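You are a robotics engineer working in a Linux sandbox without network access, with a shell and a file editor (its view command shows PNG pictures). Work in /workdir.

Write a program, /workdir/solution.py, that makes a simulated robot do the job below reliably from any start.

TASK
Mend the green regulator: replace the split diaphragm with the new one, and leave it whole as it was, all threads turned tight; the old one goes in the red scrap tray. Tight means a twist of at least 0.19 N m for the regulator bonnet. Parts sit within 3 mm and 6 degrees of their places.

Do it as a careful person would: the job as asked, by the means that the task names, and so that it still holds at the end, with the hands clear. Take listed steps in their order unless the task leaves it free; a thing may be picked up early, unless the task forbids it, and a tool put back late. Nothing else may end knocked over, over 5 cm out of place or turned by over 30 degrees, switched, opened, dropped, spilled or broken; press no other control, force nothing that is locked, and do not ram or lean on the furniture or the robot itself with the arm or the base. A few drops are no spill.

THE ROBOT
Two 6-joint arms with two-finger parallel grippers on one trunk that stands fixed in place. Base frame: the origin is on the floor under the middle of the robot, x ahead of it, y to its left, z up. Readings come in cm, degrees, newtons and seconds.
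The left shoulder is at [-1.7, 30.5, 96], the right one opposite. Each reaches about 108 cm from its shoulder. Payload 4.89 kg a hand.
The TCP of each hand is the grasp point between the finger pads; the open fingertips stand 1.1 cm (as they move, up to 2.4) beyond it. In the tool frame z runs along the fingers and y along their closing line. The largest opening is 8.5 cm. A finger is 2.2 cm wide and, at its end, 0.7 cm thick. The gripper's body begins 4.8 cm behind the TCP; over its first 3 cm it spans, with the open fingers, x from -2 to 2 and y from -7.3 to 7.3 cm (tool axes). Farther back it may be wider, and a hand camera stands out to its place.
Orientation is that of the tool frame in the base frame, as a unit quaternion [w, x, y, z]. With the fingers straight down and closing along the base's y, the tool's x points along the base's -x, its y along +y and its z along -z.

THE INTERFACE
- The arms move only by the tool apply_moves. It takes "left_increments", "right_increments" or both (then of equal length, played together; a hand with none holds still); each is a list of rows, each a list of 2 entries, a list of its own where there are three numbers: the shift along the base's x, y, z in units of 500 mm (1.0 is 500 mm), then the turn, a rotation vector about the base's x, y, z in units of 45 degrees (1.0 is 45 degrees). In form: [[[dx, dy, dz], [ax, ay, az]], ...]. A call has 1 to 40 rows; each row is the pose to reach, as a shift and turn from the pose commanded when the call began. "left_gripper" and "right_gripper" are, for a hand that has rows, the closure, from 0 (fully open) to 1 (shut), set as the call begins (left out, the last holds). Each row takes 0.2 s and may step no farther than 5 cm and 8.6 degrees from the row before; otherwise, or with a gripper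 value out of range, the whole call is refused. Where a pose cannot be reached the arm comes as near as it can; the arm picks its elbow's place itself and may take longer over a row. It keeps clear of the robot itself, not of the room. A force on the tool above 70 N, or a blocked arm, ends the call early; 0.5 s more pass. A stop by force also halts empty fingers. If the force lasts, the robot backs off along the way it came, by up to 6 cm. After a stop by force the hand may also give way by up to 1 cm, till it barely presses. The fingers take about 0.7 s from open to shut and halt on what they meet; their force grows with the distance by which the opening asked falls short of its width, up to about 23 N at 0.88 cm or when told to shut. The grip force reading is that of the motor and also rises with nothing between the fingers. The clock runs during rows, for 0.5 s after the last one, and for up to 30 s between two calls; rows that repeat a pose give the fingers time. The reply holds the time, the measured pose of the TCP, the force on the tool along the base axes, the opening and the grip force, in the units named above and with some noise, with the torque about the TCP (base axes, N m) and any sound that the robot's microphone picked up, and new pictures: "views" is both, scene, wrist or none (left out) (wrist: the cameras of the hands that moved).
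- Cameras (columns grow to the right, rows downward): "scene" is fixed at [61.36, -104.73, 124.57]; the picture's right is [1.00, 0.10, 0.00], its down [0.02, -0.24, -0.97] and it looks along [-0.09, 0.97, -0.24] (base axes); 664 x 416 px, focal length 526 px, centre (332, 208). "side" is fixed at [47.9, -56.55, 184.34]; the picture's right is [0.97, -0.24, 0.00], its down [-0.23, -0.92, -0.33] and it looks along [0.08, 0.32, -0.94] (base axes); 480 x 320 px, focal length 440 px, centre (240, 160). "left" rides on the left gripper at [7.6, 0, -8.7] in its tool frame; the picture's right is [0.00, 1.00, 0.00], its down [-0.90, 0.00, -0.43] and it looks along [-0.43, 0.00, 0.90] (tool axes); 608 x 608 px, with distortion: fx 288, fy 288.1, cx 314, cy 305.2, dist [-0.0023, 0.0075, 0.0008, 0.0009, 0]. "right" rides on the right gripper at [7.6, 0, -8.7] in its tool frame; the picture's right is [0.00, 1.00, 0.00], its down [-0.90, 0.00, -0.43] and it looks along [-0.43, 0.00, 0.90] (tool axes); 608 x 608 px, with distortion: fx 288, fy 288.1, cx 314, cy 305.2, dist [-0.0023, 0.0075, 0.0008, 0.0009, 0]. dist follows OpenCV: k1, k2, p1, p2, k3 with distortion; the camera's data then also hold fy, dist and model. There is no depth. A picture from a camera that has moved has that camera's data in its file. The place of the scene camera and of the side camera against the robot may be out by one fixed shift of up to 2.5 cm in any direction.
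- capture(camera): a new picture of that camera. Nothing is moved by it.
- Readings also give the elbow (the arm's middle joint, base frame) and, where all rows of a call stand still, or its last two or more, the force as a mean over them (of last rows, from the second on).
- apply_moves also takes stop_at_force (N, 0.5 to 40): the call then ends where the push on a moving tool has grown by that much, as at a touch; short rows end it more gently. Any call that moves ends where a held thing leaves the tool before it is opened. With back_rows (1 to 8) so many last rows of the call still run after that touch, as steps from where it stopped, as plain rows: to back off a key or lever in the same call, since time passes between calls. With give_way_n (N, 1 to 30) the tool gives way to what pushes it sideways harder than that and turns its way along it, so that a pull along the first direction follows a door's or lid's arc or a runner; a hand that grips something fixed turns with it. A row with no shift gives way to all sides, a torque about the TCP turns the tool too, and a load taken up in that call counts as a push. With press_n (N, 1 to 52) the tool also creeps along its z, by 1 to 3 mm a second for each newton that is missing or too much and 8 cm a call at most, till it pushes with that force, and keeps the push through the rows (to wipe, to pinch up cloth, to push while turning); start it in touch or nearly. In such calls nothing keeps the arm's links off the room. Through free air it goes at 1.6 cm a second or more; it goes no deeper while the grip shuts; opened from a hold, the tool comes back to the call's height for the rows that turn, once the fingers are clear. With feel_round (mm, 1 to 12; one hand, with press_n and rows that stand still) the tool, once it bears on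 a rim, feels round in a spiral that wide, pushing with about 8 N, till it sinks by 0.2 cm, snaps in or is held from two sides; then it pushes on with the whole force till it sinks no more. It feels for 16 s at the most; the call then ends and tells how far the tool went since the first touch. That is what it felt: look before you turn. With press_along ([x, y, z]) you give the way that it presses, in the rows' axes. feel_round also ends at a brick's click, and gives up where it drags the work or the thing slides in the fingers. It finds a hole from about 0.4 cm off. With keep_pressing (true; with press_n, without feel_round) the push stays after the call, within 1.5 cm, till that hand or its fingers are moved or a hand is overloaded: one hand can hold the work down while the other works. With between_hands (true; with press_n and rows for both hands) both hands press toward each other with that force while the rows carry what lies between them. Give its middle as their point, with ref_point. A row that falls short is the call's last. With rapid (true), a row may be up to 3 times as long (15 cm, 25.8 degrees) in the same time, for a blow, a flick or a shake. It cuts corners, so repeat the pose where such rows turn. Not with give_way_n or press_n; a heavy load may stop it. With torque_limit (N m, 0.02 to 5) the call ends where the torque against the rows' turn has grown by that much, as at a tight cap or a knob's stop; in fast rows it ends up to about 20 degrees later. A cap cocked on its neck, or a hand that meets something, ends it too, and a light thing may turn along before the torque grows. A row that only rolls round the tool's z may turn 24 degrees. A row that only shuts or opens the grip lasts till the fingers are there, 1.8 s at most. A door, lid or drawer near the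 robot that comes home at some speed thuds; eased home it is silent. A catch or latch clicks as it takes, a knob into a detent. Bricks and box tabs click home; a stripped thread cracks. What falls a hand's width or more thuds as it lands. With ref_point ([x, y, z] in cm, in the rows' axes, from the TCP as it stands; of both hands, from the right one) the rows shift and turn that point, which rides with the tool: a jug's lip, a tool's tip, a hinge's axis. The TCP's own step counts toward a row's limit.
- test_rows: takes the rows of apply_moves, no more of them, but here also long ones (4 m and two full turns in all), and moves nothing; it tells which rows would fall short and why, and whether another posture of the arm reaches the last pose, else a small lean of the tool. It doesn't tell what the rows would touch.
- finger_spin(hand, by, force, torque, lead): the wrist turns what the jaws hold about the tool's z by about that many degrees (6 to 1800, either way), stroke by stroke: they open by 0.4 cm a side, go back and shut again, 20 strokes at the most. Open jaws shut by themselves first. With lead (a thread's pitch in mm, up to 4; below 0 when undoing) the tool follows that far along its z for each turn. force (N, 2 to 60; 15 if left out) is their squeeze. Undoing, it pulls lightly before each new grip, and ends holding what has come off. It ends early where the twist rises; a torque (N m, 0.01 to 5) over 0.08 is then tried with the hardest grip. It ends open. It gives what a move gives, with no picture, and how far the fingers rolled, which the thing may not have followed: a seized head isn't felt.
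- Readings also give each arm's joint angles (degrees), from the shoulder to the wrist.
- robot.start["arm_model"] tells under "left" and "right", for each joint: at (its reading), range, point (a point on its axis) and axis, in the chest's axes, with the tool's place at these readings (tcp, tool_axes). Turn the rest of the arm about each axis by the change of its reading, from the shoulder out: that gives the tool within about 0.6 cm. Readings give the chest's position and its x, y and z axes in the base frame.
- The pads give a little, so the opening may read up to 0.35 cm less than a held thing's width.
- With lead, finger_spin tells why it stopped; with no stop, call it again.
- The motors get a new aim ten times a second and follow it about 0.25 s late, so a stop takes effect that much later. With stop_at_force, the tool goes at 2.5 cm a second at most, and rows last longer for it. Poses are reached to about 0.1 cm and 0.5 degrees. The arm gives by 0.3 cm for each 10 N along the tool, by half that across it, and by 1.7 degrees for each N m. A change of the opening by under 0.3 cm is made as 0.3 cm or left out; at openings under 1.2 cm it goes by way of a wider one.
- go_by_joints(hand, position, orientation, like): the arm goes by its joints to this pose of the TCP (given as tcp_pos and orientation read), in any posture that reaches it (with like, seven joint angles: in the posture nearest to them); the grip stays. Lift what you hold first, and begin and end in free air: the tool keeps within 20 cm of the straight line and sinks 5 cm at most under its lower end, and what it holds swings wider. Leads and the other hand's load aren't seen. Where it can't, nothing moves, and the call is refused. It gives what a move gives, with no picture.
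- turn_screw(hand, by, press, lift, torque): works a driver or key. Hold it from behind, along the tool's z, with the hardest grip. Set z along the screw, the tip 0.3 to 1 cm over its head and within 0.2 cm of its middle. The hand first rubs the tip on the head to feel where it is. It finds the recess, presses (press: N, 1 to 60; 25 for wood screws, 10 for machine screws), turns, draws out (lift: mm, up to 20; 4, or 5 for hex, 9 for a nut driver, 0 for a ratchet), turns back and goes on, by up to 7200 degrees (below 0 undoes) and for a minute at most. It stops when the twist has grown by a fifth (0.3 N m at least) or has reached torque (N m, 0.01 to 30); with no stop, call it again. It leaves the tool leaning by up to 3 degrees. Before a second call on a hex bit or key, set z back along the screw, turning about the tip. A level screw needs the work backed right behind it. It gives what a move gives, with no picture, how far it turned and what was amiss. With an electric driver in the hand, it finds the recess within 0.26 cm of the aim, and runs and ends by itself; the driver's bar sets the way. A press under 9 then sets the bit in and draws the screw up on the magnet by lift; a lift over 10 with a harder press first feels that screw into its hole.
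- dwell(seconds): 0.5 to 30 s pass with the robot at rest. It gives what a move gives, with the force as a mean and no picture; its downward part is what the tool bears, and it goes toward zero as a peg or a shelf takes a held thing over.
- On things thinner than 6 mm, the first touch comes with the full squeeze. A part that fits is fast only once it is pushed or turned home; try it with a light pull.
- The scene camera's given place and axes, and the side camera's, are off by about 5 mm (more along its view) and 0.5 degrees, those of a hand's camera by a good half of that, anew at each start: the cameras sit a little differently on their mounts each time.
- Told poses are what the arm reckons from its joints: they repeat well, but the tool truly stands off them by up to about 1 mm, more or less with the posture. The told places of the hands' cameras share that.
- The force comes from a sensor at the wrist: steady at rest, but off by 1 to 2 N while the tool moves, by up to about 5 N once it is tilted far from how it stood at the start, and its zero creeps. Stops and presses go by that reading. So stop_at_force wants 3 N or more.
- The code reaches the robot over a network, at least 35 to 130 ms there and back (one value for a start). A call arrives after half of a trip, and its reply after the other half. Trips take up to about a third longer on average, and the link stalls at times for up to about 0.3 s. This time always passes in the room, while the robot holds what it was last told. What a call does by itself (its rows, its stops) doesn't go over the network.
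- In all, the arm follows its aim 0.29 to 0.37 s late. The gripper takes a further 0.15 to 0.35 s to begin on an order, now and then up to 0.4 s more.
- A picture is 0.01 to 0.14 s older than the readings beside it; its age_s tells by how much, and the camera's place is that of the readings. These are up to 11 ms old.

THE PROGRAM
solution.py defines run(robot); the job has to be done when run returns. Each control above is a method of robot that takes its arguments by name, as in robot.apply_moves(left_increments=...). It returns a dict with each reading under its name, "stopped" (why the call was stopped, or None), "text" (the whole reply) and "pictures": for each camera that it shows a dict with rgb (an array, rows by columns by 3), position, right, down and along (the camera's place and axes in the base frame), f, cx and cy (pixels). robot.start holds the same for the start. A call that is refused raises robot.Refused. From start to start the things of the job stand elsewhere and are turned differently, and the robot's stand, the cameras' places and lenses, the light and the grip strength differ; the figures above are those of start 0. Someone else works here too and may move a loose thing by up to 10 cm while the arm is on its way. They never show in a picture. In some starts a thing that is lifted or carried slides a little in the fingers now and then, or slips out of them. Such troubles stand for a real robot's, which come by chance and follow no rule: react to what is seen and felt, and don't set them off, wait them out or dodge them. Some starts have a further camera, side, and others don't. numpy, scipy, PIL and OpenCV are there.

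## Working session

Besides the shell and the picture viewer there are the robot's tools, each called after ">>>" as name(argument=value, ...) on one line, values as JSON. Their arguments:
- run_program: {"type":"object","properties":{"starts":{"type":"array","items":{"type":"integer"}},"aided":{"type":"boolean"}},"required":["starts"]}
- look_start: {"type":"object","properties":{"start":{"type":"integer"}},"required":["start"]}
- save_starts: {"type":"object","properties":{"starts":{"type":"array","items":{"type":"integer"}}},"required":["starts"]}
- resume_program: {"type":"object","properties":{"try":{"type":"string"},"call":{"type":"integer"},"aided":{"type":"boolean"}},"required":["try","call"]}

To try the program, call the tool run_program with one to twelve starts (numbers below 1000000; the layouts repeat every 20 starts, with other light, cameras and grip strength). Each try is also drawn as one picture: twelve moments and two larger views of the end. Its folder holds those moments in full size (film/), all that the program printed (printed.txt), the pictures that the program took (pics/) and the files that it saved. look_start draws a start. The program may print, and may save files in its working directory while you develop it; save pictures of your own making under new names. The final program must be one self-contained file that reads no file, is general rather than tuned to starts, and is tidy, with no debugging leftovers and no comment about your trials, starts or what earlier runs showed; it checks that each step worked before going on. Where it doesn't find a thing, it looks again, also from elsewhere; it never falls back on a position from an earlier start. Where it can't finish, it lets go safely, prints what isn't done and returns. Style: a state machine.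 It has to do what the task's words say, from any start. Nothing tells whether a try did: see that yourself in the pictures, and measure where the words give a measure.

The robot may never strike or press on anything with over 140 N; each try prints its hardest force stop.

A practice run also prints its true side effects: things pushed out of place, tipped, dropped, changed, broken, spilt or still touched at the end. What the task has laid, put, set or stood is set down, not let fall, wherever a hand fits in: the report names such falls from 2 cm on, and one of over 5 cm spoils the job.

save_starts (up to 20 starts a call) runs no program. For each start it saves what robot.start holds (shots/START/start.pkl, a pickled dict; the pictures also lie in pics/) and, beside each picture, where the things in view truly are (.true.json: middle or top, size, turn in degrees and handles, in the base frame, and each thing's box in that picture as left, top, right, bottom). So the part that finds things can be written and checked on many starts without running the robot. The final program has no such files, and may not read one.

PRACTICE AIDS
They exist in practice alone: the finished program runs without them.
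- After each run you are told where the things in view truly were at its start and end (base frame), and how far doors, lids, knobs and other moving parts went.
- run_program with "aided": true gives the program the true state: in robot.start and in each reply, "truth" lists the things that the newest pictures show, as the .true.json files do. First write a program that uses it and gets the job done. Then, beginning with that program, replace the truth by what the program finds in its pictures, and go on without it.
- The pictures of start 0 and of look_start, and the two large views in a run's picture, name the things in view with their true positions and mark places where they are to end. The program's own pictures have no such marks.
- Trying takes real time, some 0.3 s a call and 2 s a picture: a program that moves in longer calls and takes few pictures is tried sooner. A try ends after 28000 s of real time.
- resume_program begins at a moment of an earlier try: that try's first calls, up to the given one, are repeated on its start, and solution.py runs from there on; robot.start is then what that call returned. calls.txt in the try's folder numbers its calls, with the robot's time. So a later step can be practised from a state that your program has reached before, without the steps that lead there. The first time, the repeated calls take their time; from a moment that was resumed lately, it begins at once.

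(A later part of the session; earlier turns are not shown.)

```bash
cd /workdir && ls && ls dev && cat dev/aided.py
```

```text
dev
pics
runs
shots
solution.py
start0
a.png
aided.py
lib.py
m_left.png
m_right.png
m_scene.png
m_side.png
mont.py
pk.py
rect.py
sheet.py
import numpy as np, cv2, pickle, builtins
_log=open('log.txt','w')
def print(*a): builtins.print(*a,file=_log,flush=True)
from scipy.spatial.transform import Rotation as Rot
V = np.array([1, 1, 0]) / 2**.5; U = np.array([1, -1, 0]) / 2**.5; Z = np.array([0, 0, 1.])
def down(yaw, tilt=0.0):
    return Rot.from_euler('z', yaw, degrees=True) * Rot.from_euler('y', 180 - tilt, degrees=True)
def cl(w): return float(np.clip((8.5 - w) / 8.5, 0, 1))
class Arm:
    def __init__(s, robot, hand):
        s.r, s.h, s.last, s.n, s.T = robot, hand, robot.start, 0, {}
        s.note(robot.start)
    def note(s, r):
        for t in r.get('truth') or []:
            if 'top' in t: s.T['traytop'] = t
            else:
                o = s.T.get(t['name'])
                if o is not None and (np.abs(np.subtract(o['centre'], t['centre'])).max() > 0.15 or abs(o['tilt'] - t['tilt']) > 1):
                    print('      truth', t['name'], t['centre'], 'tilt', t['tilt'], 'yaw', t['yaw'], t['foot_top_z'], 'tcp', s.p)
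                s.T[t['name']] = t
    @property
    def p(s): return np.array(s.last[s.h + '_tcp_pos'], float)
    @property
    def R(s):
        q = s.last[s.h + '_orientation']; return Rot.from_quat([q[1], q[2], q[3], q[0]])
    @property
    def w(s): return s.last[s.h + '_width']
    def show(s, tag=''):
        l, h = s.last, s.h
        print(tag, 't', l['t'], 'p', l[h+'_tcp_pos'], 'F', l[h+'_force'], 'T', l[h+'_ft_torque'], 'w', l[h+'_width'], 'g', l[h+'_grasp_force'], 'j7', l[h+'_joint angles'][6], 'stop', (l['stopped'] or '')[:70], l['text'].split('chest axes')[1].split('\n', 1)[1:] if not l['stopped'] else [x for x in l['text'].split('\n') if 'sound' in x or 'heard' in x])
    def rel(s, d=(0, 0, 0), rv=(0, 0, 0), grip=None, step=4.0, astep=8.0, hold=0, **kw):
        d, rv = np.array(d, float), np.array(rv, float)
        n = max(1, int(np.ceil(max(np.linalg.norm(d) / step, np.linalg.norm(rv) / astep))))
        rows = [[list(d * (i + 1) / n / 50), list(rv * (i + 1) / n / 45)] for i in range(n)]
        rows += [rows[-1]] * hold
        a = {s.h + '_increments': rows}
        if grip is not None: a[s.h + '_gripper'] = grip
        s.last = s.r.apply_moves(**a, **kw)
        if 'sound' in s.last['text'] or 'thud' in s.last['text']: print('SOUND', [x for x in s.last['text'].split('\n') if 'sound' in x or 'thud' in x])
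        return s.last
    def go(s, p, R=None, fine=False, **kw):
        R = s.R if R is None else R
        s.rel(p - s.p, (R * s.R.inv()).as_rotvec(degrees=True), **kw)
        if fine:
            e = [np.round(np.linalg.norm(p - s.p), 3)]
            for i in range(3):
                if np.linalg.norm(p - s.p) < 0.035: break
                s.rel(p - s.p, (R * s.R.inv()).as_rotvec(degrees=True)); e.append(np.round(np.linalg.norm(p - s.p), 3))
            print('   fine', *e, 'ang', np.round(np.degrees((R * s.R.inv()).magnitude()), 2))
    def pic(s, name, cam=None):
        r = s.r.capture(camera=cam or s.h); s.note(r)
        s.n += 1
        pickle.dump((r['pictures'][cam or s.h], {k: v for k, v in r.items() if k not in ('pictures', 'truth')}, dict(s.T), s.h), open('%03d_%s.pkl' % (s.n, name), 'wb'))
    def xy(s, name): return np.array(s.T[name]['centre'][:2] + [0.0])

PARTS = {'regulator bonnet': (5.4, 5.8, 3.96), 'spring button': (3.15, 4.2, 2.66), 'range spring': (3.8, 4.0, 2.47), 'pressure plate': (2.7, 3.2, 1.69), 'split diaphragm': (2.9, 2.6, 1.0), 'new diaphragm': (2.9, 2.6, 1.0)}
SEAT = {'regulator bonnet': 99.35, 'spring button': 101.8, 'range spring': 99.2, 'pressure plate': 99.0, 'split diaphragm': 98.8, 'new diaphragm': 98.8}
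class Lost(Exception): pass
def run(robot):
    T = {t['name']: t for t in robot.start['truth']}
    b = np.array(T['regulator bonnet']['centre'][:2] + [0.0])
    hand = 'left' if b[1] > 0 else 'right'
    idle = Arm(robot, 'right' if hand == 'left' else 'left')
    base = np.array([6, 42 if idle.h == 'left' else -42, 0.]); d = (idle.p - base) * [1, 1, 0]
    idle.go(base + 29 * d / np.linalg.norm(d) + 128 * Z); idle.show('idle')
    a = Arm(robot, hand); R = down(45)
    a.go(b + 122 * Z - 2 * V, R); a.pic('survey')
    a.go(b + 120 * Z - 18 * U); a.pic('survey')
    a.go(b + 120 * Z + 12 * U); a.pic('survey')
    for yaw, z in ((45, 112), (135, 107), (-45, 107), (45, 107)):
        a.go(b + z * Z, down(yaw)); a.pic('cal')
    def yaw_at(q):
        d = (b - q)[:2]
        if np.linalg.norm(d) > 14 or np.linalg.norm(d) < 1: return R
        return down(np.clip(np.degrees(np.arctan2(d[1], d[0])), -30, 120))
    def spot(name):
        best = None
        for u in np.arange(-31, 31, 1.):
            for v in np.arange(-10, 2, 1.):
                q = b + u * U + v * V
                r = 4.2 if 'bonnet' in name else 2.2
                c = [np.linalg.norm(q - b) - 7 - r, v + 15 - r + 0.5, 5 - v - r, np.linalg.norm(q[:2] - a.T['traytop']['top'][:2]) - 10 - r]
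                c += [np.linalg.norm(q - a.xy(n)) - r - a.T[n]['size'][0] / 2 for n in PARTS if n in a.T and n != name and a.T[n]['centre'][2] < 95]
                sc = min(min(c), 3.5) - 0.02 * abs(u) * (-0.5 if 'bonnet' in name else 1)
                if best is None or sc > best[0]: best = sc, q
        return best[1]
    def held(name, tag):
        if abs(a.w - PARTS[name][2]) > 0.3:
            a.show('LOST ' + name + ' ' + tag); a.pic('lost'); a.pic('lostscene', 'scene'); raise Lost
    def pick(name):
        zg, w, _ = PARTS[name]
        for k in range(4):
            q = a.xy(name); foot = a.T[name]['foot_top_z'][0]
            a.go(a.p * [1, 1, 0] + 110 * Z); a.go(q + 110 * Z, yaw_at(q), grip=cl(w)); a.pic('far_' + name)
            if np.linalg.norm(a.xy(name) - q) > 0.3: print('MOVED far'); continue
            if a.T[name]['tilt'] > 10: print('TILTED'); raise RuntimeError('tilted')
            a.go(q + (foot + zg + 4) * Z, yaw_at(q)); a.pic('near_' + name)
            if np.linalg.norm(a.xy(name) - q) > 0.3: print('MOVED near'); continue
            q = a.xy(name)
            a.go(q + (foot + zg) * Z, yaw_at(q), step=1.5, fine=True); a.pic('at_' + name)
            if np.linalg.norm(a.xy(name) - q) > 0.3: print('MOVED at'); continue
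            a.rel(grip=1.0, hold=4); a.show('grip ' + name)
            a.rel(2.5 * Z, step=0.8); a.pic('lift_' + name); held(name, 'lift')
            return
    def put(name, q, foot):
        zg, w, _ = PARTS[name]
        a.go(a.p * [1, 1, 0] + (104.5 + zg) * Z); held(name, 'up')
        Rq = yaw_at(q)
        if 'split' in name:
            s = np.array([6, 42 if hand == 'left' else -42, 0.]); d = q - s; r = np.linalg.norm(d)
            q = s + d * min(r, 87.5) / r
            a.go(s + d * min(r, 82) / r + 105 * Z, Rq); a.show('way')
        else:
            a.go(q + (104.5 + zg) * Z, Rq); held(name, 'carry')
        a.go(q + (foot + zg + (2.8 if foot > 95 else 0.6)) * Z, Rq, fine=foot > 95); a.pic('over_' + name); held(name, 'over')
        if foot > 95: a.go(q + (foot + zg + 0.5) * Z, Rq, stop_at_force=3, step=0.3); a.show('  in')
        a.rel((foot + zg - 0.5 - a.p[2]) * Z, stop_at_force=3, step=0.12); a.show('set %s (%.2f)' % (name, a.p[2] - foot - zg)); held(name, 'set')
        if 'bonnet' in name and foot > 95: return
        a.rel(grip=cl(w), hold=3); a.rel(4 * Z, step=1.5); a.pic('after_' + name)
    def transfer(name, to):
        for k in range(4):
            try:
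                if k or 'bonnet' not in name or to == 'seat': pick(name)
                q, foot = {'seat': (b, SEAT[name]), 'tray': (np.array(a.T['traytop']['top'][:2] + [0]), 90.4)}.get(to) or (spot(name), 90)
                put(name, q, foot); return
            except Lost: pass
    j7 = lambda: a.last[hand + '_joint angles'][6]
    sg = 1 if hand == 'left' else -1      # joint change for a counter-clockwise turn
    def roll(deg, lead=0.0, **kw): a.rel(Z * lead * deg / 360, Z * deg, astep=kw.pop('astep', 22), **kw)
    a.go(b + 104.3 * Z, R, grip=cl(5.8), fine=True); a.pic('at_regulator bonnet')
    for i in range(7):
        roll((-150 * sg - j7()) * sg)
        a.go(b + (104.3 + 0.12 * min(i, 4)) * Z, down(a.R.as_euler('ZYX', degrees=True)[0] + 180), fine=True)
        a.rel(grip=1.0, hold=4); a.show('grip')
        if i == 0:
            for k in range(5): roll(8, astep=4); a.show('  break')
            roll(260, 0.15)
        else: roll(300, 0.15)
        a.show('rolled')
        z = a.p[2]; a.rel(0.3 * Z, hold=2); a.show('pull')
        if a.p[2] - z > 0.2: break
        a.rel(-0.3 * Z); a.rel(grip=cl(5.8), hold=3)
    a.rel(2 * Z, step=0.7); a.rel(3 * Z); roll(-(j7() - (a.last[hand + '_joint angles'][0] - 45) * (1 if hand == 'right' else 1)) * sg * 1.0 if hand == 'right' else -(j7() - a.last[hand + '_joint angles'][0] - 45))
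    a.show('back'); a.pic('lift_regulator bonnet')
    transfer('regulator bonnet', 'park')
    a.go(a.p * [1, 1, 0] + 110 * Z); a.go(b + 110 * Z + 3 * V, R); a.pic('stack')
    for n in ('spring button', 'range spring', 'pressure plate'): transfer(n, 'park')
    transfer('split diaphragm', 'tray')
    a.go(a.p * [1, 1, 0] + 102 * Z); a.go(b + 110 * Z + 3 * V, R); a.pic('stack')
    a.go(b + 120 * Z - 12 * U); a.pic('survey')
    for n in ('new diaphragm', 'pressure plate', 'range spring', 'spring button', 'regulator bonnet'): transfer(n, 'seat')
    for i in range(7):
        room = 150 + sg * j7()
        if room > 20:
            roll(-room, 0.15, astep=8, press_n=4, torque_limit=0.12); a.show('turn')
            if a.last['stopped']: break
        a.rel(grip=cl(5.8), hold=3)
        roll((150 * sg - j7()) * sg)
        a.go(b + 104.4 * Z, down(a.R.as_euler('ZYX', degrees=True)[0] + 180), fine=True)
        a.rel(grip=1.0, hold=4); a.show('grip')
    for k in range(12):
        roll(-2.5); a.show('  r')
        if a.last[hand + '_ft_torque'][2] > 0.3: break
    a.rel(grip=cl(5.8), hold=3); a.rel(10 * Z); a.pic('end')
```

```bash
cd /workdir && ls runs && ls runs/010_start12 | head -100 && cat dev/sheet.py dev/pk.py dev/rect.py && cat solution.py
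```

```text
002_start0
003_start0
004_start0
005_start0
006_start0
007_start0
008_start0
009_start1
009_start11
009_start13
009_start2
009_start4
009_start8
010_start12
001_hand.pkl
001_hand.png
001_survey.pkl
002_hand.pkl
002_hand.png
002_survey.pkl
003_hand.pkl
003_hand.png
003_survey.pkl
004_cal.pkl
004_hand.pkl
004_hand.png
005_cal.pkl
006_cal.pkl
007_cal.pkl
008_at_regulator bonnet.pkl
009_lift_regulator bonnet.pkl
010_over_regulator bonnet.pkl
011_after_regulator bonnet.pkl
012_stack.pkl
013_far_spring button.pkl
014_near_spring button.pkl
015_at_spring button.pkl
016_lift_spring button.pkl
017_over_spring button.pkl
018_after_spring button.pkl
019_far_range spring.pkl
020_near_range spring.pkl
021_at_range spring.pkl
022_lift_range spring.pkl
023_over_range spring.pkl
024_after_range spring.pkl
025_far_pressure plate.pkl
026_near_pressure plate.pkl
027_at_pressure plate.pkl
028_lift_pressure plate.pkl
029_over_pressure plate.pkl
030_after_pressure plate.pkl
031_far_split diaphragm.pkl
032_near_split diaphragm.pkl
033_at_split diaphragm.pkl
034_lift_split diaphragm.pkl
035_over_split diaphragm.pkl
036_after_split diaphragm.pkl
037_stack.pkl
038_survey.pkl
039_side_body.pkl
039_side_body.png
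040_side_new diaphragm.pkl
040_side_new diaphragm.png
041_side_pressure plate.pkl
041_side_pressure plate.png
042_side_range spring.pkl
042_side_range spring.png
043_side_spring button.pkl
043_side_spring button.png
044_side_regulator bonnet.pkl
044_side_regulator bonnet.png
calls.txt
film
film.png
log.txt
pics
printed.txt
solution.py
import sys,cv2,numpy as np,os
# sheet.py dir ncols name[:x,y,w] ...
d=sys.argv[1]; n=int(sys.argv[2]); ims=[]
S=int(os.environ.get('S',608))
for a in sys.argv[3:]:
    nm,*c=a.split(':')
    im=cv2.imread(os.path.join(d,nm if nm.endswith('png') else nm+'.png'))
    if im is None: im=np.zeros((S,S,3),np.uint8)
    elif c:
        x,y,w=map(int,c[0].split(','))
        im=cv2.warpAffine(im,np.float32([[S/w,0,S/2-x*S/w],[0,S/w,S/2-y*S/w]]),(S,S),flags=cv2.INTER_CUBIC)
    else:
        k=S/max(im.shape[:2]); im=cv2.warpAffine(im,np.float32([[k,0,0],[0,k,0]]),(S,S))
    cv2.putText(im,nm[-30:],(5,22),0,0.7,(0,255,255),2); ims.append(im)
while len(ims)%n: ims.append(np.zeros((S,S,3),np.uint8))
cv2.imwrite('/workdir/dev/a.png',np.vstack([np.hstack(ims[i:i+n]) for i in range(0,len(ims),n)]))
import sys,pickle,cv2,glob
for f in sys.argv[1:]:
    p=pickle.load(open(f,'rb'))[0]; cv2.imwrite(f[:-4]+'.png',p['rgb'][:,:,::-1])
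import pickle,numpy as np,cv2,json,glob
V = np.array([1, 1, 0]) / 2**.5; U = np.array([1, -1, 0]) / 2**.5; Z = np.array([0, 0, 1.])
def proj(p,X):
    d=X-p['position']; x=d@p['right'];y=d@p['down'];z=np.maximum(d@p['along'],1e-3)
    x=x/z;y=y/z
    return p['f']*x+p['cx'],p.get('fy',p['f'])*y+p['cy']
ims=[]
for i in range(20):
    s=pickle.load(open(f'shots/{i}/start.pkl','rb'))
    T={}
    for f in glob.glob(f'shots/{i}/pics/*.true.json'):
        for t in json.load(open(f))['things']:
            if t['name'] not in T or 'top' in t: T[t['name']]=t
    b=np.array(T['regulator bonnet']['centre']); b[2]=90
    uv=lambda t:np.round([(np.array(t.get('centre',t.get('top')))-b)@U,(np.array(t.get('centre',t.get('top')))-b)@V],1)
    print(i,b[:2],'dia',uv(T['new diaphragm']),'tray',uv(T['red scrap tray']),T['red scrap tray']['yaw'],'leaf',(uv(T['regulator leaflet']),T['regulator leaflet']['yaw']) if 'regulator leaflet' in T else None)
    uu,vv=np.meshgrid(np.arange(-48,48,.2),np.arange(36,-24,-.2))
    X=b+uu[...,None]*U+vv[...,None]*V
    p=s['pictures']['side']; x,y=proj(p,X)
    im=cv2.remap(p['rgb'][:,:,::-1],x.astype('f'),y.astype('f'),cv2.INTER_LINEAR)
    for k in range(-40,41,10): cv2.line(im,(240+5*k,0),(240+5*k,300),(255,255,0) if k else (0,0,255),1)
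    for k in range(-20,31,10): cv2.line(im,(0,180-5*k),(480,180-5*k),(255,255,0) if k else (0,0,255),1)
    cv2.putText(im,str(i),(5,25),0,0.8,(0,255,255),2); ims.append(im)
cv2.imwrite('dev/a.png',np.vstack([np.hstack(ims[r*4:r*4+4]) for r in range(5)]))
import numpy as np, cv2, pickle, builtins
_log=open('log.txt','w')
def print(*a): builtins.print(*a,file=_log,flush=True)
from scipy.spatial.transform import Rotation as Rot
V = np.array([1, 1, 0]) / 2**.5; U = np.array([1, -1, 0]) / 2**.5; Z = np.array([0, 0, 1.])
def down(yaw, tilt=0.0):
    return Rot.from_euler('z', yaw, degrees=True) * Rot.from_euler('y', 180 - tilt, degrees=True)
def cl(w): return float(np.clip((8.5 - w) / 8.5, 0, 1))
class Arm:
    def __init__(s, robot, hand):
        s.r, s.h, s.last, s.n, s.T = robot, hand, robot.start, 0, {}
        s.note(robot.start)
    def note(s, r):
        for t in r.get('truth') or []:
            if 'top' in t: s.T['traytop'] = t
            else:
                o = s.T.get(t['name'])
                if o is not None and (np.abs(np.subtract(o['centre'], t['centre'])).max() > 0.15 or abs(o['tilt'] - t['tilt']) > 1):
                    print('      truth', t['name'], t['centre'], 'tilt', t['tilt'], 'yaw', t['yaw'], t['foot_top_z'], 'tcp', s.p)
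                s.T[t['name']] = t
    @property
    def p(s): return np.array(s.last[s.h + '_tcp_pos'], float)
    @property
    def R(s):
        q = s.last[s.h + '_orientation']; return Rot.from_quat([q[1], q[2], q[3], q[0]])
    @property
    def w(s): return s.last[s.h + '_width']
    def show(s, tag=''):
        l, h = s.last, s.h
        print(tag, 't', l['t'], 'p', l[h+'_tcp_pos'], 'F', l[h+'_force'], 'T', l[h+'_ft_torque'], 'w', l[h+'_width'], 'g', l[h+'_grasp_force'], 'j7', l[h+'_joint angles'][6], 'stop', (l['stopped'] or '')[:70], l['text'].split('chest axes')[1].split('\n', 1)[1:] if not l['stopped'] else [x for x in l['text'].split('\n') if 'sound' in x or 'heard' in x])
    def rel(s, d=(0, 0, 0), rv=(0, 0, 0), grip=None, step=4.0, astep=8.0, hold=0, **kw):
        d, rv = np.array(d, float), np.array(rv, float)
        n = max(1, int(np.ceil(max(np.linalg.norm(d) / step, np.linalg.norm(rv) / astep))))
        rows = [[list(d * (i + 1) / n / 50), list(rv * (i + 1) / n / 45)] for i in range(n)]
        rows += [rows[-1]] * hold
        a = {s.h + '_increments': rows}
        if grip is not None: a[s.h + '_gripper'] = grip
        s.last = s.r.apply_moves(**a, **kw)
        if 'sound' in s.last['text'] or 'thud' in s.last['text']: print('SOUND', [x for x in s.last['text'].split('\n') if 'sound' in x or 'thud' in x])
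        return s.last
    def go(s, p, R=None, fine=False, **kw):
        R = s.R if R is None else R
        s.rel(p - s.p, (R * s.R.inv()).as_rotvec(degrees=True), **kw)
        if fine:
            e = [np.round(np.linalg.norm(p - s.p), 3)]
            for i in range(3):
                if np.linalg.norm(p - s.p) < 0.035: break
                s.rel(p - s.p, (R * s.R.inv()).as_rotvec(degrees=True)); e.append(np.round(np.linalg.norm(p - s.p), 3))
            print('   fine', *e, 'ang', np.round(np.degrees((R * s.R.inv()).magnitude()), 2))
    def pic(s, name, cam=None):
        r = s.r.capture(camera=cam or s.h); s.note(r)
        s.n += 1
        pickle.dump((r['pictures'][cam or s.h], {k: v for k, v in r.items() if k not in ('pictures', 'truth')}, dict(s.T), s.h), open('%03d_%s.pkl' % (s.n, name), 'wb'))
    def xy(s, name): return np.array(s.T[name]['centre'][:2] + [0.0])

PARTS = {'regulator bonnet': (5.4, 5.8, 3.96), 'spring button': (3.15, 4.2, 2.66), 'range spring': (3.8, 4.0, 2.47), 'pressure plate': (2.7, 3.2, 1.69), 'split diaphragm': (2.9, 2.6, 1.0), 'new diaphragm': (2.9, 2.6, 1.0)}
SEAT = {'regulator bonnet': 99.35, 'spring button': 101.8, 'range spring': 99.2, 'pressure plate': 99.0, 'split diaphragm': 98.8, 'new diaphragm': 98.8}
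class Lost(Exception): pass
def run(robot):
    T = {t['name']: t for t in robot.start['truth']}
    b = np.array(T['regulator bonnet']['centre'][:2] + [0.0])
    hand = 'left' if b[1] > 0 else 'right'
    l = Arm(robot, 'left'); r = Arm(robot, 'right')
    l.go(np.array([36, 16, 126.]), Rot.from_euler('x', -65, degrees=True) * down(-90)); l.show()
    for yaw, g in ((0, 0), (90, 0), (90, 0.5), (90, 1)):
        r.go(np.array([38, -12, 120.]), down(yaw), grip=g, hold=4); l.pic('hand'); r.show('hand')
    l.go(np.array([36, 10, 126.]), down(0))
    r.go(b + 122 * Z, down(45), grip=0); r.go(b + 110 * Z)
    p0 = r.p; c = np.zeros(3)
    for d in [V * .03] * 8 + [-V * .03] * 8 + [U * .03] * 8 + [-U * .03] * 8 + [0 * U] * 3 + [Z, -Z] * 4 + [V * .1, -V * .1] * 3 + [2 * V, -2 * V] * 3:
        r.rel(d); c = c + d; e = r.p - p0 - c
        print('bl', np.round([c @ U, c @ V, c[2]], 2), np.round([e @ U, e @ V, e[2]], 3), np.round(np.degrees((r.R * down(45).inv()).as_rotvec()), 2))
    for k in range(3):
        r.rel(-Z, step=0.1, hold=k * 4); c = c - Z; e = r.p - p0 - c; print('slow', np.round([e @ U, e @ V, e[2]], 3))
    r.go(b + 122 * Z)
    robot.start = r.last; robot.start['truth'] = list(T.values())
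    idle = Arm(robot, 'right' if hand == 'left' else 'left')
    base = np.array([6, 42 if idle.h == 'left' else -42, 0.]); d = (idle.p - base) * [1, 1, 0]
    idle.go(base + 29 * d / np.linalg.norm(d) + 128 * Z); idle.show('idle')
    a = Arm(robot, hand); R = down(45)
    a.go(b + 122 * Z - 2 * V, R); a.pic('survey')
    a.go(b + 120 * Z - 18 * U); a.pic('survey')
    a.go(b + 120 * Z + 12 * U); a.pic('survey')
    for yaw, z in ((45, 112), (135, 107), (-45, 107), (45, 107)):
        a.go(b + z * Z, down(yaw)); a.pic('cal')
    def yaw_at(q):
        d = (b - q)[:2]
        if np.linalg.norm(d) > 14 or np.linalg.norm(d) < 1: return R
        return down(np.clip(np.degrees(np.arctan2(d[1], d[0])), -30, 120))
    def spot(name):
        best = None
        for u in np.arange(-31, 31, 1.):
            for v in np.arange(-10, 2, 1.):
                q = b + u * U + v * V
                r = 4.2 if 'bonnet' in name else 2.2
                c = [np.linalg.norm(q - b) - 7 - r, v + 15 - r + 0.5, 5 - v - r, np.linalg.norm(q[:2] - a.T['traytop']['top'][:2]) - 10 - r]
                c += [np.linalg.norm(q - a.xy(n)) - r - a.T[n]['size'][0] / 2 for n in PARTS if n in a.T and n != name and a.T[n]['centre'][2] < 95]
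                sc = min(min(c), 3.5) - 0.02 * abs(u) * (-0.5 if 'bonnet' in name else 1)
                if best is None or sc > best[0]: best = sc, q
        return best[1]
    def held(name, tag):
        if abs(a.w - PARTS[name][2]) > 0.3:
            a.show('LOST ' + name + ' ' + tag); a.pic('lost'); a.pic('lostscene', 'scene'); raise Lost
    def pick(name):
        zg, w, _ = PARTS[name]
        for k in range(4):
            q = a.xy(name); foot = a.T[name]['foot_top_z'][0]
            a.go(a.p * [1, 1, 0] + 110 * Z); a.go(q + 110 * Z, yaw_at(q), grip=cl(w)); a.pic('far_' + name)
            if np.linalg.norm(a.xy(name) - q) > 0.3: print('MOVED far'); continue
            if a.T[name]['tilt'] > 10: print('TILTED'); raise RuntimeError('tilted')
            a.go(q + (foot + zg + 4) * Z, yaw_at(q)); a.pic('near_' + name)
            if np.linalg.norm(a.xy(name) - q) > 0.3: print('MOVED near'); continue
            q = a.xy(name)
            a.go(q + (foot + zg) * Z, yaw_at(q), step=1.5, fine=True); a.pic('at_' + name)
            if np.linalg.norm(a.xy(name) - q) > 0.3: print('MOVED at'); continue
            a.rel(grip=1.0, hold=4); a.show('grip ' + name)
            a.rel(2.5 * Z, step=0.8); a.pic('lift_' + name); held(name, 'lift')
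            return
    def put(name, q, foot):
        zg, w, _ = PARTS[name]
        a.go(a.p * [1, 1, 0] + (104.5 + zg) * Z); held(name, 'up')
        Rq = yaw_at(q)
        if 'split' in name:
            s = np.array([6, 42 if hand == 'left' else -42, 0.]); d = q - s; r = np.linalg.norm(d)
            q = s + d * min(r, 87.5) / r
            a.go(s + d * min(r, 82) / r + 105 * Z, Rq); a.show('way')
        else:
            a.go(q + (104.5 + zg) * Z, Rq); held(name, 'carry')
        a.go(q + (foot + zg + (2.8 if foot > 95 else 0.6)) * Z, Rq, fine=foot > 95); a.pic('over_' + name); held(name, 'over')
        if foot > 95: a.go(q + (foot + zg + 0.5) * Z, Rq, stop_at_force=3, step=0.3); a.show('  in')
        a.rel((foot + zg - 0.5 - a.p[2]) * Z, stop_at_force=3, step=0.12); a.show('set %s (%.2f)' % (name, a.p[2] - foot - zg)); held(name, 'set')
        if 'bonnet' in name and foot > 95: return
        a.rel(grip=cl(w), hold=3); a.rel(4 * Z, step=1.5); a.pic('after_' + name)
    def transfer(name, to):
        for k in range(4):
            try:
                if k or 'bonnet' not in name or to == 'seat': pick(name)
                q, foot = {'seat': (b, SEAT[name]), 'tray': (np.array(a.T['traytop']['top'][:2] + [0]), 90.4)}.get(to) or (spot(name), 90)
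                put(name, q, foot); return
            except Lost: pass
    j7 = lambda: a.last[hand + '_joint angles'][6]
    sg = 1 if hand == 'left' else -1      # joint change for a counter-clockwise turn
    def roll(deg, lead=0.0, **kw): a.rel(Z * lead * deg / 360, Z * deg, astep=kw.pop('astep', 22), **kw)
    a.go(b + 104.3 * Z, R, grip=cl(5.8), fine=True); a.pic('at_regulator bonnet')
    for i in range(7):
        roll((-150 * sg - j7()) * sg)
        a.go(b + (104.3 + 0.12 * min(i, 4)) * Z, down(a.R.as_euler('ZYX', degrees=True)[0] + 180), fine=True)
        a.rel(grip=1.0, hold=4); a.show('grip')
        if i == 0:
            for k in range(5): roll(8, astep=4); a.show('  break')
            roll(260, 0.15)
        else: roll(300, 0.15)
        a.show('rolled')
        z = a.p[2]; a.rel(0.3 * Z, hold=2); a.show('pull')
        if a.p[2] - z > 0.2: break
        a.rel(-0.3 * Z); a.rel(grip=cl(5.8), hold=3)
    a.rel(2 * Z, step=0.7); a.rel(3 * Z); roll(-(j7() - (a.last[hand + '_joint angles'][0] - 45) * (1 if hand == 'right' else 1)) * sg * 1.0 if hand == 'right' else -(j7() - a.last[hand + '_joint angles'][0] - 45))
    a.show('back'); a.pic('lift_regulator bonnet')
    transfer('regulator bonnet', 'park')
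    a.go(a.p * [1, 1, 0] + 110 * Z); a.go(b + 110 * Z + 3 * V, R); a.pic('stack')
    for n in ('spring button', 'range spring', 'pressure plate'): transfer(n, 'park')
    transfer('split diaphragm', 'tray')
    a.go(a.p * [1, 1, 0] + 102 * Z); a.go(b + 110 * Z + 3 * V, R); a.pic('stack')
    a.go(b + 120 * Z - 12 * U); a.pic('survey')

    a.go(b + 112 * Z); a.go(b + 104 * Z - 3 * V, down(45, 50), grip=0); a.pic('side_body')
    a.go(b + 112 * Z - 3 * V); a.go(b + 112 * Z - 3 * V, R)
    for n in ('new diaphragm', 'pressure plate', 'range spring', 'spring button', 'regulator bonnet'):
        q = a.xy(n)
        a.go(q + 114 * Z - 5 * V, R); a.go(q + 114 * Z - 5 * V, down(45, 55))
        a.go(q + (97.5 if 'bonnet' in n else 95) * Z - 6 * V, stop_at_force=8, step=1); a.show('side'); a.pic('side_' + n)
        a.go(q + 114 * Z - 6 * V)
```

```bash
cd /workdir && S=608 python3 dev/sheet.py runs/010_start12 2 001_hand 002_hand 003_hand 004_hand && cp dev/a.png dev/b.png && S=560 python3 dev/sheet.py runs/010_start12 3 039_side_body "040_side_new diaphragm" "041_side_pressure plate" "042_side_range spring" "043_side_spring button" "044_side_regulator bonnet"
```

```text
(no output)
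```

View /workdir/dev/b.png

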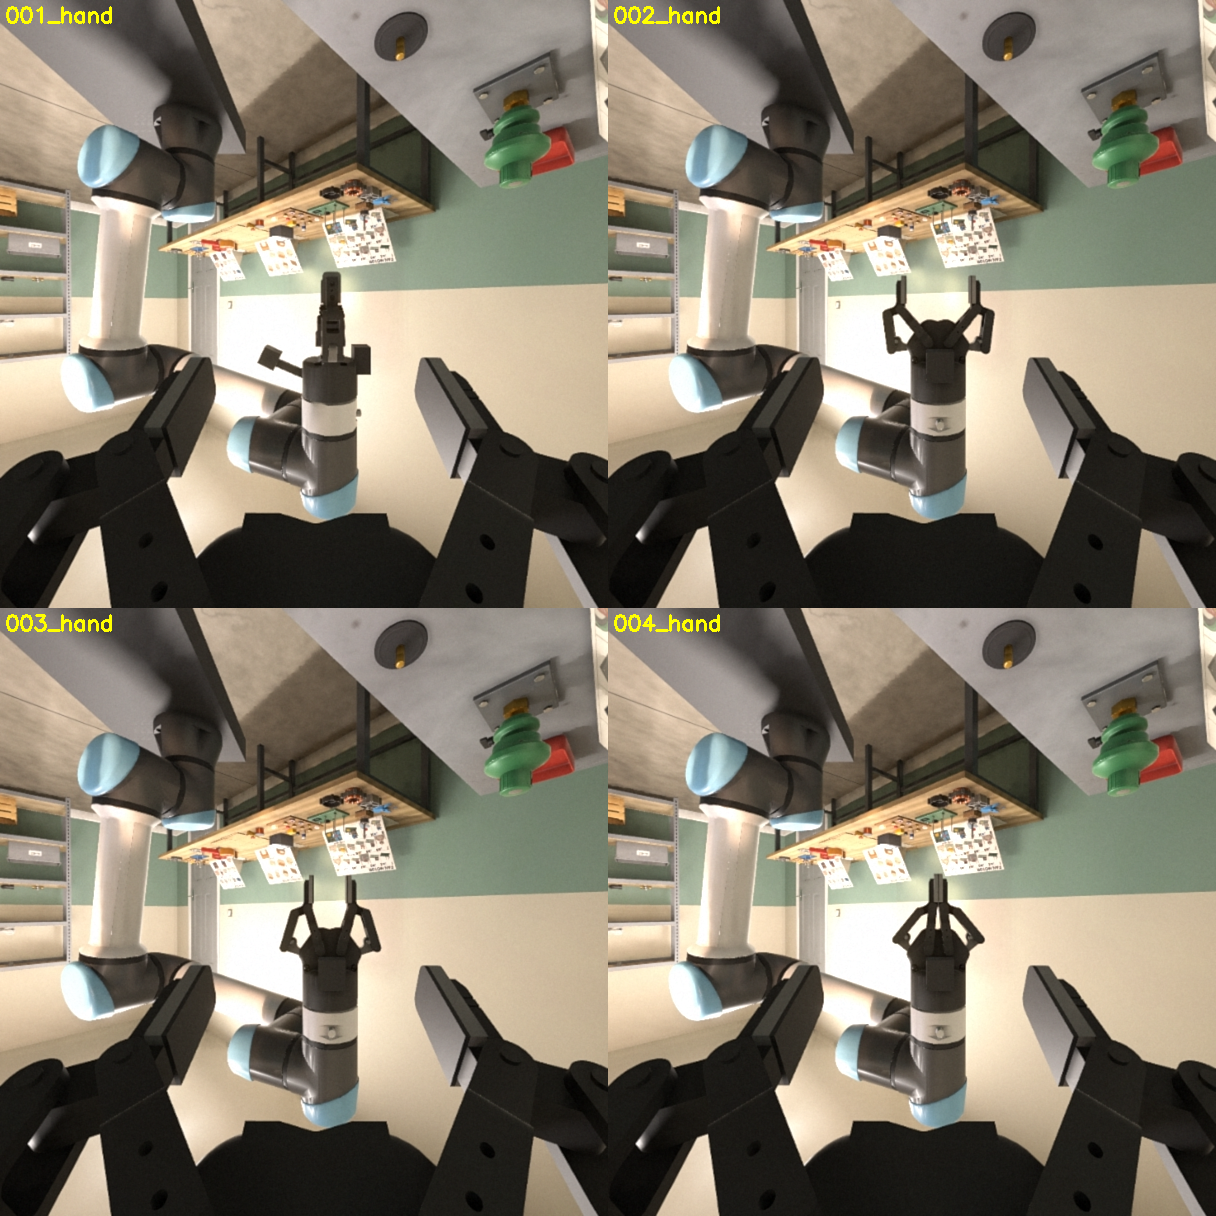

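View /workdir/dev/a.png

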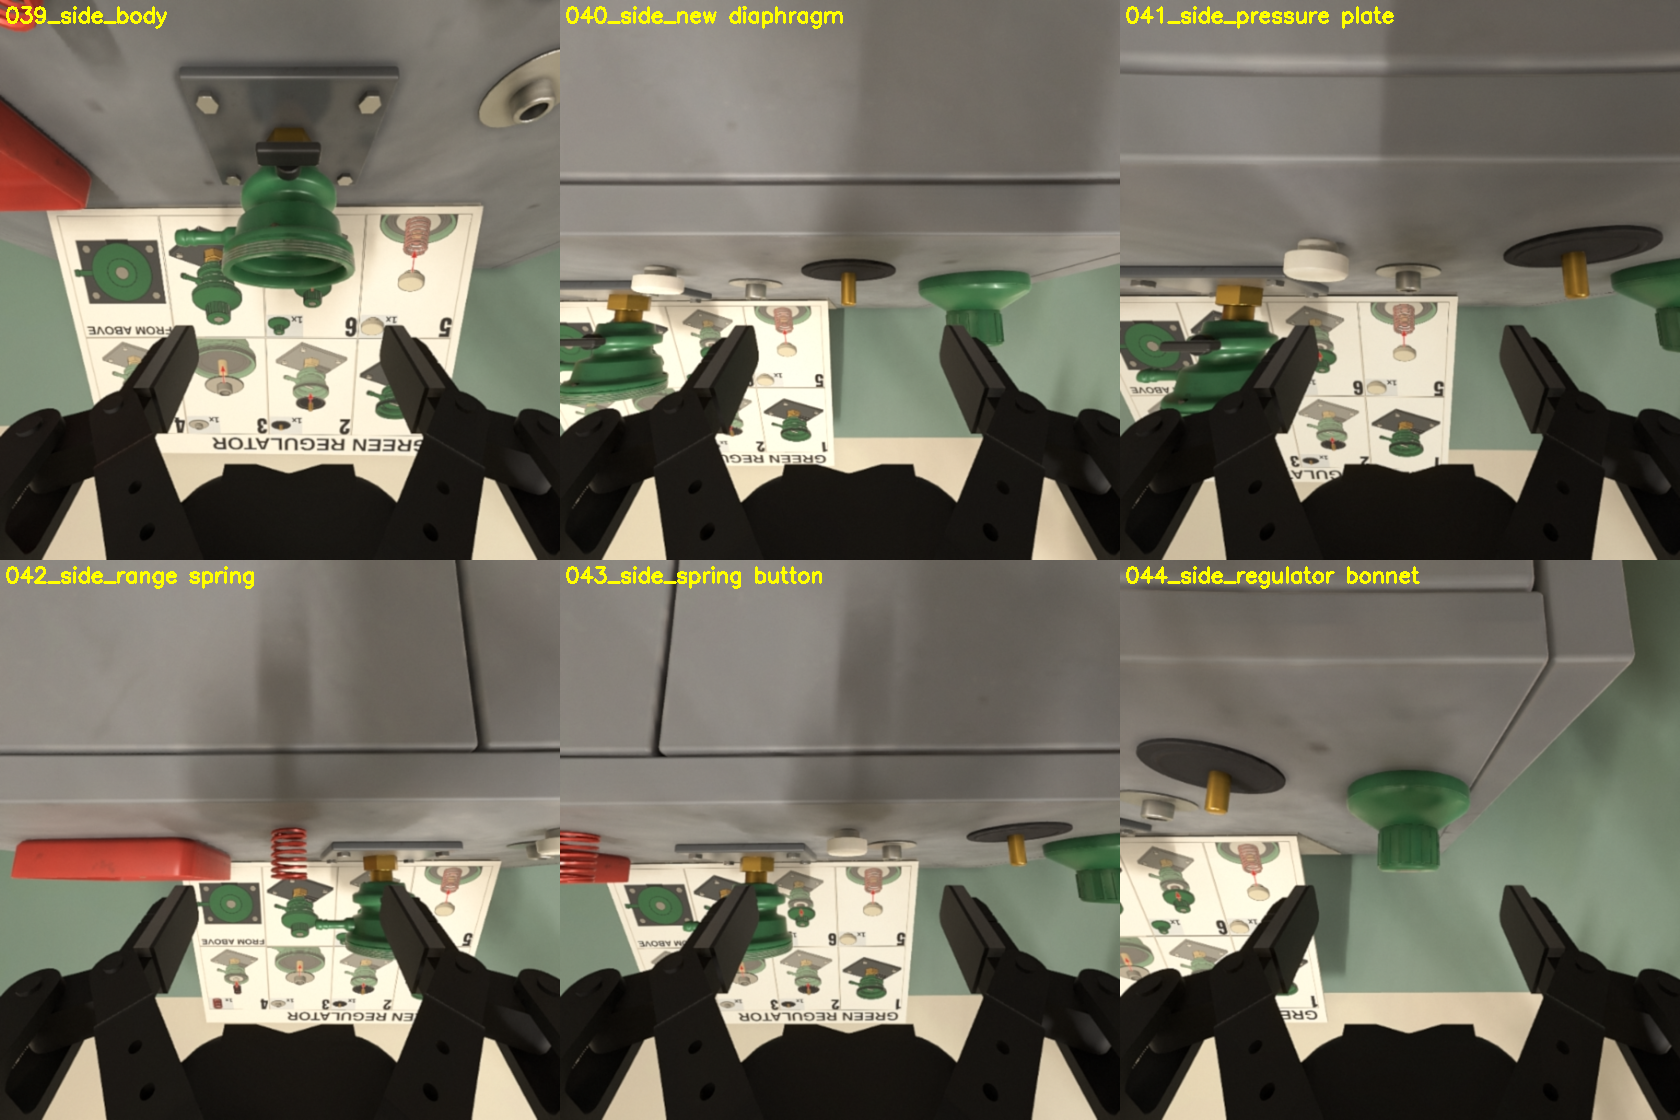

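```bash
cd /workdir && ls runs/009_start4 | head -90 && python3 dev/pk.py runs/009_start4/*.pkl && S=456 python3 dev/sheet.py runs/009_start4 4 001_survey 002_survey 003_survey 004_cal 005_cal 006_cal 007_cal "008_at_regulator bonnet" "009_lift_regulator bonnet" "010_over_regulator bonnet" "011_after_regulator bonnet" 012_stack
```

```text
001_survey.pkl
002_survey.pkl
003_survey.pkl
004_cal.pkl
005_cal.pkl
006_cal.pkl
007_cal.pkl
008_at_regulator bonnet.pkl
009_lift_regulator bonnet.pkl
010_over_regulator bonnet.pkl
011_after_regulator bonnet.pkl
012_stack.pkl
013_far_spring button.pkl
014_near_spring button.pkl
015_at_spring button.pkl
016_lift_spring button.pkl
017_over_spring button.pkl
018_after_spring button.pkl
019_far_range spring.pkl
020_near_range spring.pkl
021_at_range spring.pkl
022_lift_range spring.pkl
023_over_range spring.pkl
024_after_range spring.pkl
025_far_pressure plate.pkl
026_near_pressure plate.pkl
027_at_pressure plate.pkl
028_lift_pressure plate.pkl
029_over_pressure plate.pkl
030_after_pressure plate.pkl
031_far_split diaphragm.pkl
032_near_split diaphragm.pkl
033_at_split diaphragm.pkl
034_lift_split diaphragm.pkl
035_over_split diaphragm.pkl
036_after_split diaphragm.pkl
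037_stack.pkl
038_survey.pkl
039_far_new diaphragm.pkl
040_near_new diaphragm.pkl
041_at_new diaphragm.pkl
042_lift_new diaphragm.pkl
043_over_new diaphragm.pkl
044_after_new diaphragm.pkl
045_far_pressure plate.pkl
046_near_pressure plate.pkl
047_at_pressure plate.pkl
048_lift_pressure plate.pkl
049_over_pressure plate.pkl
050_after_pressure plate.pkl
051_far_range spring.pkl
052_near_range spring.pkl
053_at_range spring.pkl
054_lift_range spring.pkl
055_over_range spring.pkl
056_after_range spring.pkl
057_far_spring button.pkl
058_near_spring button.pkl
059_at_spring button.pkl
060_lift_spring button.pkl
061_over_spring button.pkl
062_after_spring button.pkl
063_far_regulator bonnet.pkl
064_near_regulator bonnet.pkl
065_at_regulator bonnet.pkl
066_lift_regulator bonnet.pkl
067_over_regulator bonnet.pkl
068_end.pkl
calls.txt
film
film.png
pics
printed.txt
solution.py
```

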